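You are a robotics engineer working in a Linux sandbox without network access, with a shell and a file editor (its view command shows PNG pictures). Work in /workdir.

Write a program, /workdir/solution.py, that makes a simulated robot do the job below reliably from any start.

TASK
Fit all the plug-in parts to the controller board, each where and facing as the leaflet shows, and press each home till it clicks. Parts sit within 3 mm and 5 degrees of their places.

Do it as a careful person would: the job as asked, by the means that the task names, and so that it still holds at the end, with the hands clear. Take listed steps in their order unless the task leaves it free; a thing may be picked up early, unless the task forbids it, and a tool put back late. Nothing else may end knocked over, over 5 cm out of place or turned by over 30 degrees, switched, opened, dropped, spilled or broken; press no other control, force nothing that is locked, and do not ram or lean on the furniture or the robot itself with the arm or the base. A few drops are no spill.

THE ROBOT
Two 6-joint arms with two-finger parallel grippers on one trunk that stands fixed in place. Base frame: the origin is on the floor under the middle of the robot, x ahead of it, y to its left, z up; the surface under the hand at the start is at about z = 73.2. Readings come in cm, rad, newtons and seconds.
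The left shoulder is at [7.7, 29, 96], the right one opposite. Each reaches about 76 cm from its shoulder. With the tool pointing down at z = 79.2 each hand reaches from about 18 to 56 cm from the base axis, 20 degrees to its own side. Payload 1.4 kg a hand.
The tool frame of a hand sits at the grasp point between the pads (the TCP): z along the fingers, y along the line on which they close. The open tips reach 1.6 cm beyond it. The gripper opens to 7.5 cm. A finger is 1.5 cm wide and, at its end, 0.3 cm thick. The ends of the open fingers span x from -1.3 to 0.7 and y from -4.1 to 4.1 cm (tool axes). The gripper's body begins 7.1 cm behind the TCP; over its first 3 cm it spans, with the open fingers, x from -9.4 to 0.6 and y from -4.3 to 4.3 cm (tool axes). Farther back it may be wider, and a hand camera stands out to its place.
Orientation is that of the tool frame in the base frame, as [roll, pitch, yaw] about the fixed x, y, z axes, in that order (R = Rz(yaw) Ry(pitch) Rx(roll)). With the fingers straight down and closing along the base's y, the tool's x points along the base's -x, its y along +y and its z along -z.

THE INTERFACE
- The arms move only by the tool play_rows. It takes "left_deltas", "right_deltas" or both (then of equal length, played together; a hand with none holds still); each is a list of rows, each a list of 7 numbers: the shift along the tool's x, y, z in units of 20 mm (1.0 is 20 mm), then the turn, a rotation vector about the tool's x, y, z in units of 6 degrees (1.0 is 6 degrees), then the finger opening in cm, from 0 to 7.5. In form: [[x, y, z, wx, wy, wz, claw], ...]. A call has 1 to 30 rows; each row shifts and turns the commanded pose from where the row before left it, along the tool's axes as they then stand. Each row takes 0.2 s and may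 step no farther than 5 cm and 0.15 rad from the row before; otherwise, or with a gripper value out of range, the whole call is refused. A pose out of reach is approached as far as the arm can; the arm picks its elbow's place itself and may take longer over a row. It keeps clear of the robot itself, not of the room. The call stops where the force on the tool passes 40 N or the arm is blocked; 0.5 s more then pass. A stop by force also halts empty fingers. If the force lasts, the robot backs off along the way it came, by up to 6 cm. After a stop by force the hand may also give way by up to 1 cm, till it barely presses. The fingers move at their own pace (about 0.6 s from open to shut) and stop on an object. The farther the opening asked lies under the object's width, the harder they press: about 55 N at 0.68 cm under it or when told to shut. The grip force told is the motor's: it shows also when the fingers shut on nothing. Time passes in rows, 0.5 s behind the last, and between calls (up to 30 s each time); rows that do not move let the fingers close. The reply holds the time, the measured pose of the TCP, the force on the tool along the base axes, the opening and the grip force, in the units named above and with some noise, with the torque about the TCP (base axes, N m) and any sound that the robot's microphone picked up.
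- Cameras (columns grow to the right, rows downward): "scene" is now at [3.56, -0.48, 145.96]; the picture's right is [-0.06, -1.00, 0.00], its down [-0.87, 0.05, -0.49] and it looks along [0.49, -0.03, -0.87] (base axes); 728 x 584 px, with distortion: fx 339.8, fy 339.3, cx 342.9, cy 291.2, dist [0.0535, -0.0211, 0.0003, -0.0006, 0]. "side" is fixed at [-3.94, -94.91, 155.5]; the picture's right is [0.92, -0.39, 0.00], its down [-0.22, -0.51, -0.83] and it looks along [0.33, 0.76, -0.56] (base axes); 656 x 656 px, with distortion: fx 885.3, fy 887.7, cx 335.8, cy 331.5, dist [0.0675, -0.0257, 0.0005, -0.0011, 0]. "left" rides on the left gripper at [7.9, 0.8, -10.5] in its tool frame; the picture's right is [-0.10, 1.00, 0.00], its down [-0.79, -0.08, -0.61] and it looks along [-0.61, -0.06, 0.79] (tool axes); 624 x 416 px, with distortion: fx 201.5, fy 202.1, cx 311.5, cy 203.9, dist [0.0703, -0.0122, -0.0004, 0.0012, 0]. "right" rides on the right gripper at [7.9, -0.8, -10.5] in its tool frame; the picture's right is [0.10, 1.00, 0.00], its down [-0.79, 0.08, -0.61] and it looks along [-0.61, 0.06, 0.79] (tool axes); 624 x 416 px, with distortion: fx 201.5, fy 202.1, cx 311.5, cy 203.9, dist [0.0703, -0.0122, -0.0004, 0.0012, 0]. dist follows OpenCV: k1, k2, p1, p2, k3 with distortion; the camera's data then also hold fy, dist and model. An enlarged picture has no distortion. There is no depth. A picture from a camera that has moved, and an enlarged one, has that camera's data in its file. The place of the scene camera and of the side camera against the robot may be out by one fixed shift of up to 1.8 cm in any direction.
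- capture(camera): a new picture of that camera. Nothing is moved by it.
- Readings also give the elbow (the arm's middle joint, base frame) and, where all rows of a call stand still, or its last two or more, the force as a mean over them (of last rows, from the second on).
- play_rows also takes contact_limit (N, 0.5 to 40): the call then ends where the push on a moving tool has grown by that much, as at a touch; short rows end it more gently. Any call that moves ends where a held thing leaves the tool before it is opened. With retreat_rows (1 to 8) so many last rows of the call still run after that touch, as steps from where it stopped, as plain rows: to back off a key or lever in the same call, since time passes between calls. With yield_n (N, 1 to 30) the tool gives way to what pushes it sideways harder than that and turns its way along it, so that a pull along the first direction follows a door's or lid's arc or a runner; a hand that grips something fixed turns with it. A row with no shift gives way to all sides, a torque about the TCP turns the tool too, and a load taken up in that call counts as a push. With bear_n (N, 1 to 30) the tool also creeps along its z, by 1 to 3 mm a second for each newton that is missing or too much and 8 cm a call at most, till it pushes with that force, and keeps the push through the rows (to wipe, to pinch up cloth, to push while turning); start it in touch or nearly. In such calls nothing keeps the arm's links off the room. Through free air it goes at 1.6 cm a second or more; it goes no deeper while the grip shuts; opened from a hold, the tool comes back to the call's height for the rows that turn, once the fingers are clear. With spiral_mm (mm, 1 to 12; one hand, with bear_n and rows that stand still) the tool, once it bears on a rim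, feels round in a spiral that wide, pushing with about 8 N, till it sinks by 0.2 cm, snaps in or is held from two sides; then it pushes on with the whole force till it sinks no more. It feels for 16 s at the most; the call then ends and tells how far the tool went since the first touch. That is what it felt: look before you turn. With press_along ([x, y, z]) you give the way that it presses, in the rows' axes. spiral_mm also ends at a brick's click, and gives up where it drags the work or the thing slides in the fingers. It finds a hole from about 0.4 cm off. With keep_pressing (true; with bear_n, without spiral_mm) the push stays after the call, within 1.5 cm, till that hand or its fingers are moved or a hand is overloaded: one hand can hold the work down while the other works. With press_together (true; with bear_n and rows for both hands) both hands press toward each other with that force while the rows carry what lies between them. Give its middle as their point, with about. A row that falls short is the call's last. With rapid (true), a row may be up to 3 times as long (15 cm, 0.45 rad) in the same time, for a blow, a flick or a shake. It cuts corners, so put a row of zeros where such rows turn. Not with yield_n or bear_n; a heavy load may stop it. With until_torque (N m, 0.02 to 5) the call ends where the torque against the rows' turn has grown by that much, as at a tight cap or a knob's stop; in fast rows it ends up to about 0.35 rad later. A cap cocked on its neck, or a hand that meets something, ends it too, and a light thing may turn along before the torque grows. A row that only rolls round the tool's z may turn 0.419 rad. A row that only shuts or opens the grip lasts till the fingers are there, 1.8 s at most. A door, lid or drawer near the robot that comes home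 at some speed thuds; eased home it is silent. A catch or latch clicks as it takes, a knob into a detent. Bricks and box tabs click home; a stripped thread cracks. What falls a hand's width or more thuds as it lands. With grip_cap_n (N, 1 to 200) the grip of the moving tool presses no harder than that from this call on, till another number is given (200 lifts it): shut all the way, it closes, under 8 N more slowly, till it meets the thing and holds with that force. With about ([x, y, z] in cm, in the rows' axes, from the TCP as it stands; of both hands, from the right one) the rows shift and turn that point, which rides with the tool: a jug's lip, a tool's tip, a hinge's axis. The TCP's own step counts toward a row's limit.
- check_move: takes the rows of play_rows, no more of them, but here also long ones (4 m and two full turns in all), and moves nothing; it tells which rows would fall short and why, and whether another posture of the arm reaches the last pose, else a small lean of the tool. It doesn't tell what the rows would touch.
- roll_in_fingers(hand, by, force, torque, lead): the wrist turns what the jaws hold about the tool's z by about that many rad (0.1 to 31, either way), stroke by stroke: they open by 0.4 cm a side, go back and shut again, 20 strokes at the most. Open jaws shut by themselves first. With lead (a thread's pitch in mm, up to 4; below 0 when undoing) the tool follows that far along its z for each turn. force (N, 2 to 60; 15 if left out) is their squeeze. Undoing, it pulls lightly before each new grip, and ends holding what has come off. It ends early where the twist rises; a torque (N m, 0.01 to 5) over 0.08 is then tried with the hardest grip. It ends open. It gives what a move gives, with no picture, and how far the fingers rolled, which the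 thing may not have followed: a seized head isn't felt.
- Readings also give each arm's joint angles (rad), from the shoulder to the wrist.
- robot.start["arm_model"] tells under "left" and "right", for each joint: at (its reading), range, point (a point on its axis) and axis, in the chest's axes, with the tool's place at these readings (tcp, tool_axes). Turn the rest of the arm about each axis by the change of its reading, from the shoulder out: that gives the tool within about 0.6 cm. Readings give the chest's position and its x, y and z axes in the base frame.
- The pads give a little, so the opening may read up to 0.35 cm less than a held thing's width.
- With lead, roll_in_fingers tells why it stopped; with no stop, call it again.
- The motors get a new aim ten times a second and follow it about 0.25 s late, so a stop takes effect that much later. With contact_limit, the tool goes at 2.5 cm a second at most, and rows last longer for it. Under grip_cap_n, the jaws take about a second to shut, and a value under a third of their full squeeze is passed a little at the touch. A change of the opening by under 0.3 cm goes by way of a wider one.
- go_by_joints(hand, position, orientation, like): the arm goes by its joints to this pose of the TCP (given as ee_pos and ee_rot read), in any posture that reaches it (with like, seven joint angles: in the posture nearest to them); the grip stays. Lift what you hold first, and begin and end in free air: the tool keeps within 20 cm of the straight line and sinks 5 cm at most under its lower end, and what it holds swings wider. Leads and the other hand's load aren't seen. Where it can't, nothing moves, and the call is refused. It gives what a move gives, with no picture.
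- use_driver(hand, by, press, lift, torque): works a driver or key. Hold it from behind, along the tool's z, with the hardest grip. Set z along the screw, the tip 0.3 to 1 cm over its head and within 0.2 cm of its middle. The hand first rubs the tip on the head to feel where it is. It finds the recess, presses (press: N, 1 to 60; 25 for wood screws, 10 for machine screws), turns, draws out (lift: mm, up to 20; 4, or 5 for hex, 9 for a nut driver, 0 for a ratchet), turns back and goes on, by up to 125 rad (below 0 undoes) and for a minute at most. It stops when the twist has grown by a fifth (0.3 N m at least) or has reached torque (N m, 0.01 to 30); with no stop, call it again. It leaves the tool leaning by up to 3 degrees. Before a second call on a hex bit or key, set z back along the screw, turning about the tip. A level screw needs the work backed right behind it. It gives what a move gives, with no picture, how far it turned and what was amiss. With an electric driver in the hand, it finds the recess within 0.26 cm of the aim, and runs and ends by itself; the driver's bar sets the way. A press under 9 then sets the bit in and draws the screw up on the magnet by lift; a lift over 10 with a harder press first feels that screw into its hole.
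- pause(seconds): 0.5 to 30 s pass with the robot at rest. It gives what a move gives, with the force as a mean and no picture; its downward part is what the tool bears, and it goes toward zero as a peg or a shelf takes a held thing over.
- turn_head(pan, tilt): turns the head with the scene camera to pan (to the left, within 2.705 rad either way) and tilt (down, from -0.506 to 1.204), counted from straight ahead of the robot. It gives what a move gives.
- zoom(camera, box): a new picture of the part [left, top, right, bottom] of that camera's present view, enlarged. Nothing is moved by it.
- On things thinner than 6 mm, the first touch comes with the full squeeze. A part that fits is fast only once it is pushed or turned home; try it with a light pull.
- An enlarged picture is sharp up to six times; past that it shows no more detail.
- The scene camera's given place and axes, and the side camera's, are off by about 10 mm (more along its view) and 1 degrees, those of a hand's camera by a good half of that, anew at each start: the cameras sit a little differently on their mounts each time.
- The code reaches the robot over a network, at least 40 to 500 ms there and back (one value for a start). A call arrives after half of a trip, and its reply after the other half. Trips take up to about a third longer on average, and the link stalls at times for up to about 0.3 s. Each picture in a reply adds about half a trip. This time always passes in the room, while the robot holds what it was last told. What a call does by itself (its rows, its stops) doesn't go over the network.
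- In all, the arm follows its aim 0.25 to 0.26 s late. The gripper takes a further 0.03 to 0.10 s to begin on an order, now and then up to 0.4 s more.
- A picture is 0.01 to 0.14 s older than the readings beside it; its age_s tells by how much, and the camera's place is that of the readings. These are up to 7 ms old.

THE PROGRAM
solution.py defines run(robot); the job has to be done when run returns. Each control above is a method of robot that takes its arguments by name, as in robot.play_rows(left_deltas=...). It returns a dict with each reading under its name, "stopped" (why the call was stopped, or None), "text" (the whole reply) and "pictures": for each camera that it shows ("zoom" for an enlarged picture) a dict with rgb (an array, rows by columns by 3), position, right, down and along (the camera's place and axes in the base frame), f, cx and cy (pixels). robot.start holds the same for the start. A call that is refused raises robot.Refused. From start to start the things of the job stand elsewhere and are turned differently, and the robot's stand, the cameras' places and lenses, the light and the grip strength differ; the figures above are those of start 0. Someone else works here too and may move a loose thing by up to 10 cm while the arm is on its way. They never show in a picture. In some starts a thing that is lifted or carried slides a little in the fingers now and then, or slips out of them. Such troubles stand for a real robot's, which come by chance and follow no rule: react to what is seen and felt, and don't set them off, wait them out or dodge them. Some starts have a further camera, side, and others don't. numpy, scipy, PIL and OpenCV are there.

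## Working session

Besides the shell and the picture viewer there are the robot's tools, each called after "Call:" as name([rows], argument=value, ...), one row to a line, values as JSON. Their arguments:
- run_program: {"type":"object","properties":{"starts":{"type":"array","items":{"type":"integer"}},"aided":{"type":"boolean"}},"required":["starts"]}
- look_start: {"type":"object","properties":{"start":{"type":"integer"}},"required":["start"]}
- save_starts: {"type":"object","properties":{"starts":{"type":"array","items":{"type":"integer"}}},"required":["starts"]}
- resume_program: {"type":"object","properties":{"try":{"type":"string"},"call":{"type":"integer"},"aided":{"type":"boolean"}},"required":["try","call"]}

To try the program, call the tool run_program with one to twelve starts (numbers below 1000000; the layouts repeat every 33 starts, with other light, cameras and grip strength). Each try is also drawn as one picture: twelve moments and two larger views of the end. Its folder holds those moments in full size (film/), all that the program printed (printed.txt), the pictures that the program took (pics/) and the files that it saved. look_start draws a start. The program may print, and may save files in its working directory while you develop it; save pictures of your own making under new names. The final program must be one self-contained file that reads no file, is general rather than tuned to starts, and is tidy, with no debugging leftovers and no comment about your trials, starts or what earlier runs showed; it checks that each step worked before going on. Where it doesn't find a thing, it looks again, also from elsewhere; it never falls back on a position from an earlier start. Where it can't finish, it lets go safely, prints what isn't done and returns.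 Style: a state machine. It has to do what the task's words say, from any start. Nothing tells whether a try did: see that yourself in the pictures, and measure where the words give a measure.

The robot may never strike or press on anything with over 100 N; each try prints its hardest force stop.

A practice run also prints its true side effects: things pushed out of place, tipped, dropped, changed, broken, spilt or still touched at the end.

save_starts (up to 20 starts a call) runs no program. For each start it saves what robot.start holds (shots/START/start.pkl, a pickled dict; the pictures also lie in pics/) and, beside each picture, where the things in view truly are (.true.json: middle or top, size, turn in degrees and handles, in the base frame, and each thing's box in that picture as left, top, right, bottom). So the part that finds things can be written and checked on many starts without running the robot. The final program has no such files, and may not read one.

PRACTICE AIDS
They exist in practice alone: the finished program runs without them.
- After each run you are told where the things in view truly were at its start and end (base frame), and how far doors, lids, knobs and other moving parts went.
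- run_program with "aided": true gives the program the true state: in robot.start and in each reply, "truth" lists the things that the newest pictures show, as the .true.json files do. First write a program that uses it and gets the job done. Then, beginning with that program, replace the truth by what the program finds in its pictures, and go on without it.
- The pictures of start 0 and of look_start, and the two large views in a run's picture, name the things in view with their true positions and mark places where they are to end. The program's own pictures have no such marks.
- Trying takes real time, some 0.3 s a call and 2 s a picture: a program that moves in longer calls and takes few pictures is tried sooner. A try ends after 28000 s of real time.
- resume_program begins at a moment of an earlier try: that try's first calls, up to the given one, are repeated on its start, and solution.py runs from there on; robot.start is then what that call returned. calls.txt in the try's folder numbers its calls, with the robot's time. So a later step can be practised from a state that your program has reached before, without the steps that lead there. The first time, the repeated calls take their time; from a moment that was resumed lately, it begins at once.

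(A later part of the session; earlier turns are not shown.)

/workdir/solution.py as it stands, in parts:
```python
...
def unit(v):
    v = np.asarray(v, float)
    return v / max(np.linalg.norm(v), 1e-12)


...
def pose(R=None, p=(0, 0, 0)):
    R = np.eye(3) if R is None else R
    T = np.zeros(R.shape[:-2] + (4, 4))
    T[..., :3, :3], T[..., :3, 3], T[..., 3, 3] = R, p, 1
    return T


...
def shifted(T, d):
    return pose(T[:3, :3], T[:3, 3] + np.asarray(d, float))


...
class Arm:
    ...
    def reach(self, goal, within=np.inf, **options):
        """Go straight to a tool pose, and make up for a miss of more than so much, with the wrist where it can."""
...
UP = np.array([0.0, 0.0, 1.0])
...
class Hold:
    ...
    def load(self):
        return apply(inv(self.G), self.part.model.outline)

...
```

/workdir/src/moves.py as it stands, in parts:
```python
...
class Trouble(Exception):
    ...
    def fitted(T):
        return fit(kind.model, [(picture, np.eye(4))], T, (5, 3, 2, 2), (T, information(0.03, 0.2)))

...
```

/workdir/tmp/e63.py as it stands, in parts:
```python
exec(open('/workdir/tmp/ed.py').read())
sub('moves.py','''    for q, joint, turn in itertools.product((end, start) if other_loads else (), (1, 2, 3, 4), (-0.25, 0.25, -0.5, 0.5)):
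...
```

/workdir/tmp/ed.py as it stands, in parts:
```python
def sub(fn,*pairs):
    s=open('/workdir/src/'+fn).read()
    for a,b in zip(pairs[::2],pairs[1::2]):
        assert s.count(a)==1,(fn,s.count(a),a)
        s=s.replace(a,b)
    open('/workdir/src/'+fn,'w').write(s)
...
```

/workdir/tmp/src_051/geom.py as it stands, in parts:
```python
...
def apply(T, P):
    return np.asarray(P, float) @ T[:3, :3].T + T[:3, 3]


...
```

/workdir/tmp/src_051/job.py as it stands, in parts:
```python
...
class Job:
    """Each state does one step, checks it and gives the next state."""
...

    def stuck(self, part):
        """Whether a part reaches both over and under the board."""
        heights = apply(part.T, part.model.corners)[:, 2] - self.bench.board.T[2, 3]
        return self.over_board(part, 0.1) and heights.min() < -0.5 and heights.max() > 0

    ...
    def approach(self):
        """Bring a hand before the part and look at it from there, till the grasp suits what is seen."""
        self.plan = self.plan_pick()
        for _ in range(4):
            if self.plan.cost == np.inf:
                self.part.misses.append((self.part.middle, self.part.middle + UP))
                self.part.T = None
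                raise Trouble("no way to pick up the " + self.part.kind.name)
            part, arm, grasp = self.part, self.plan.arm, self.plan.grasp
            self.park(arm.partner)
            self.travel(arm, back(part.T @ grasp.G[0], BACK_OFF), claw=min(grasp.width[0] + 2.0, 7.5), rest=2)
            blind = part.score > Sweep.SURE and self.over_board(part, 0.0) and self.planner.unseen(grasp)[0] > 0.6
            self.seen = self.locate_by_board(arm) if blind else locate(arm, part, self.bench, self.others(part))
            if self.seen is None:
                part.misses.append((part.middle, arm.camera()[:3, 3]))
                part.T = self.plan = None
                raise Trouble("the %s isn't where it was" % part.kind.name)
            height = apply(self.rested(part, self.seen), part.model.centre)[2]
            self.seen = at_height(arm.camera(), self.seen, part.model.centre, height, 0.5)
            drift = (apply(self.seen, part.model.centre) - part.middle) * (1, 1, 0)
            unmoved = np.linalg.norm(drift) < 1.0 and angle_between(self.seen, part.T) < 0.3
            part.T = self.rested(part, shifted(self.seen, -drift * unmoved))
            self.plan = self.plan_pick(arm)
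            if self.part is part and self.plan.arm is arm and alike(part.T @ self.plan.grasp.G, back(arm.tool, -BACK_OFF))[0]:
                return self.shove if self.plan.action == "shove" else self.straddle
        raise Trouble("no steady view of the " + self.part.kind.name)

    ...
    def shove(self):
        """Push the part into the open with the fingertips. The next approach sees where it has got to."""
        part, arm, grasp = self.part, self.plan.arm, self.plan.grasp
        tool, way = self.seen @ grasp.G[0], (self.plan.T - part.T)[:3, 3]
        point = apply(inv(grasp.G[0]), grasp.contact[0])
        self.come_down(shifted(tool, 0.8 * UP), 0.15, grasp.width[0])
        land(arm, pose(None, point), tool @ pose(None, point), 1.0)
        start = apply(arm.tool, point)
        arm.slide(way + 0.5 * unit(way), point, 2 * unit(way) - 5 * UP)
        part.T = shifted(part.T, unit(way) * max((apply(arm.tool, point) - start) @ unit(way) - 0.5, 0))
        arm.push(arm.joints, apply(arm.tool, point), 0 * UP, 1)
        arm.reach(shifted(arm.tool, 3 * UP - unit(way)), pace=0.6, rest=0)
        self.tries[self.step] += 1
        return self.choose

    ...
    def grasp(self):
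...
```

View /workdir/tmp/m.jpg

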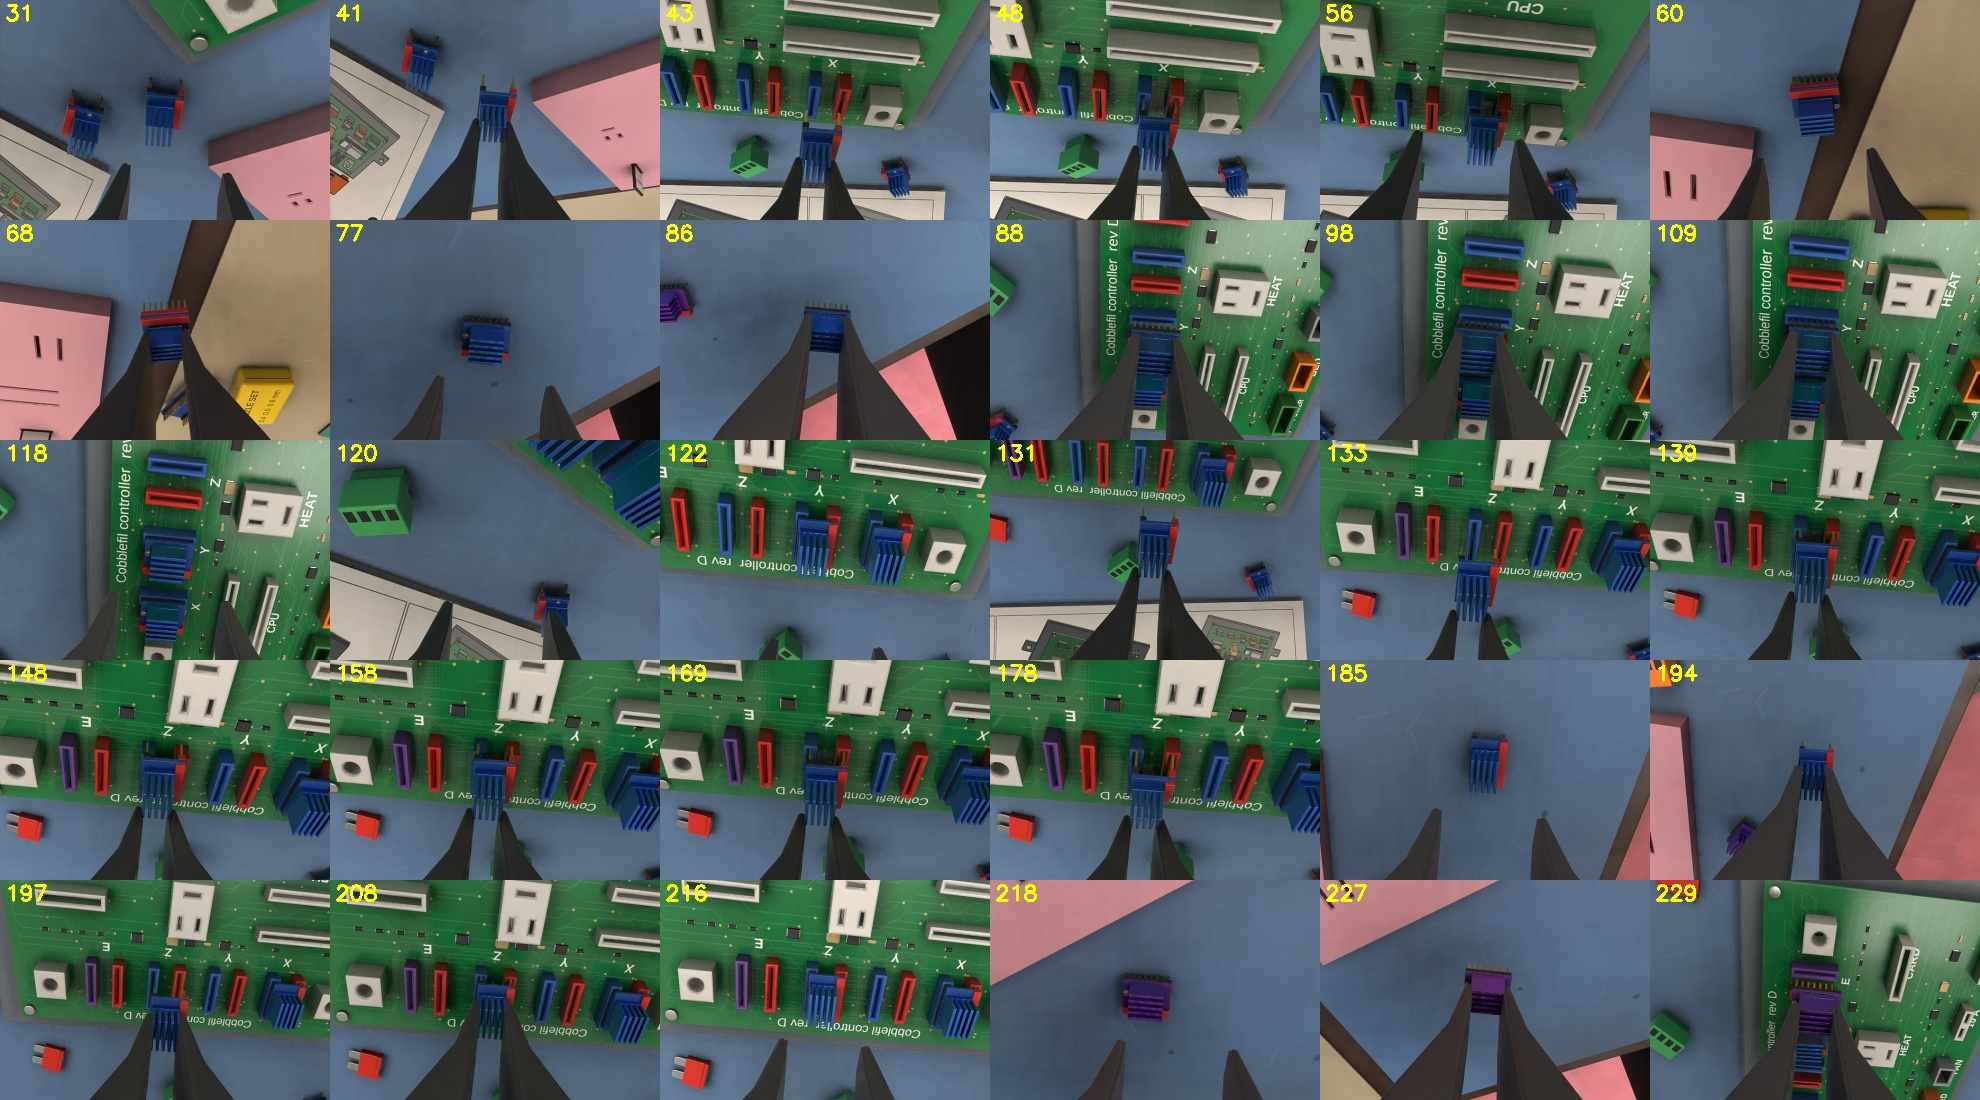

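```bash
cd /workdir; cat > tmp/e64.py <<'E'
exec(open('/workdir/tmp/ed.py').read())
sub('job.py','''            if self.seen is None:
                part.misses''','''            if self.seen is None or self.is_fitted(part.kind, self.seen):
                part.misses''')
sub('job.py','''    def stuck(self, part):''','''    def is_fitted(self, kind, T):
        """Whether what is seen at the pose T is a part of this kind that is already home."""
        return any(p.kind is kind and np.linalg.norm(p.middle - apply(T, kind.model.centre)) < 1.6 for p in self.fitted.values())

    def stuck(self, part):''')
E
python tmp/e64.py; python pics.py 051_start218 400 4 296 311 326 358 411 467 518 546 569 589 608 662; sed -n '296,312p' runs/051_start218/calls.txt | tr '\n' ';'; for r in 042_start119 045_start152 038_start86 037_start86 035_start53; do [ -f runs/$r/dev.txt ] && (echo $r; grep -A5 "approach relay" runs/$r/dev.txt | grep -v extra | head -12 | cut -c1-150); done; ls runs | awk -F'start' '{if ($2%33==20) print}' | tr '\n' ' '
```

```text
296 421.6 s zoom;297 431.4 s play_rows;298 432.5 s play_rows;299 433.5 s play_rows;300 434.5 s play_rows;301 436.1 s play_rows;302 437.1 s play_rows;303 438.2 s play_rows;304 439.2 s play_rows;305 440.6 s play_rows;306 441.9 s play_rows;307 445.1 s play_rows;308 446.1 s play_rows;309 447.4 s play_rows;310 459.9 s play_rows;311 460.1 s zoom;312 468.8 s play_rows;042_start119
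[645 t820 r840] approach relay
   plan 11.5 l ?+150+ tip[-0.57, 0.19, 2.51] drop [28.  4. 73.]
   #647 locate 1.82 [0.6 0.4 1.5] [ 0.45  0.2  -0.11]
   plan 11.6 l ?+150+ tip[-0.57, 0.21, 2.51] drop [28.  4. 73.]
[647 t835 r875] straddle relay
   #648 check every row is in reach
--
[665 t858 r899] approach relay
   plan 12.9 l d+30- tip[-1.06, -4.04, 0.29] shove [70. 37. 73.]
   #667 locate 1.38 [ 0.6  0.3 -1.3] [ 0.26  0.45 -0.4 ]
   plan 12.9 l d+30- tip[-0.95, -4.07, 0.3] shove [70. 37. 73.]
[667 t877 r950] shove relay
038_start86 039_start86 040_start20 040_start53 040_start86 041_start20 041_start53 041_start86 042_start119 051_start218 
```

View /workdir/tmp/m.jpg

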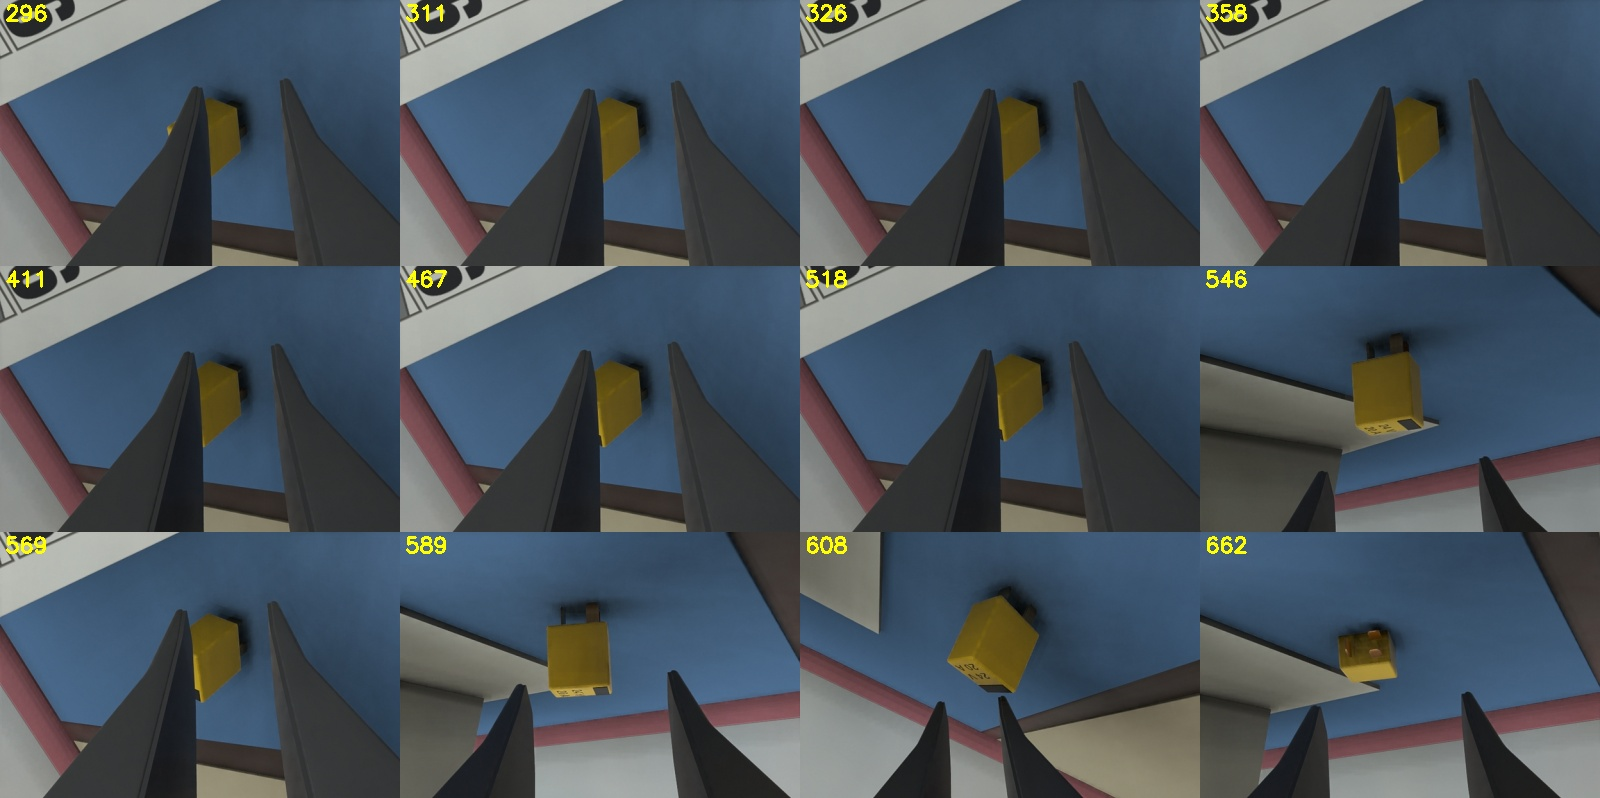

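```bash
cd /workdir; cat > tmp/e65.py <<'E'
exec(open('/workdir/tmp/ed.py').read())
sub('job.py','''        """Push the part into the open with the fingertips. The next approach sees where it has got to."""
''','''        """Push the part into the open with the fingertips. The next approach sees where it has got to;
        if it needs another push then, this way of pushing counts as failed."""
''')
sub('job.py','''        arm.reach(shifted(arm.tool, 3 * UP - unit(way)), pace=0.6, rest=0)
''','''        arm.reach(shifted(arm.tool, 3 * UP - unit(way)), pace=0.6, rest=0)
        part.failed_grasps.append((arm, grasp.family[0]))
''')
E
python tmp/e65.py; python build.py; python tmp/unused.py; python - <<'E'
import solution as s, numpy as np, pickle
class R: start=pickle.load(open('shots/3/start.pkl','rb'))
J=s.Job(R);p=J.loose[0];p.T=s.pose(None,(51,-9.5,75.4));J.fitted[1]=p
print(J.is_fitted(J.loose[1].kind,s.pose(None,(51.5,-9.2,75.0))),J.is_fitted(J.loose[1].kind,s.pose(None,(51,-12.5,75.4))),J.is_fitted(J.loose[3].kind,p.T))
E
diff solution.py tmp/solution_051.py; grep -n "open(\|pickle\|import " solution.py; cp solution.py tmp/solution_052.py
```

```text
[]
stored only set()
149
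True False False
2526,2529d2525
<     def is_fitted(self, kind, T):
<         """Whether what is seen at the pose T is a part of this kind that is already home."""
<         return any(p.kind is kind and np.linalg.norm(p.middle - apply(T, kind.model.centre)) < 1.6 for p in self.fitted.values())
< 
2730c2726
<             if self.seen is None or self.is_fitted(part.kind, self.seen):
---
>             if self.seen is None:
2751,2752c2747
<         """Push the part into the open with the fingertips. The next approach sees where it has got to;
<         if it needs another push then, this way of pushing counts as failed."""
---
>         """Push the part into the open with the fingertips. The next approach sees where it has got to."""
2763d2757
<         part.failed_grasps.append((arm, grasp.family[0]))
8:import functools
9:import itertools
10:import math
12:import cv2
13:import numpy as np
14:from scipy.spatial import ConvexHull
15:from scipy.spatial.transform import Rotation
```

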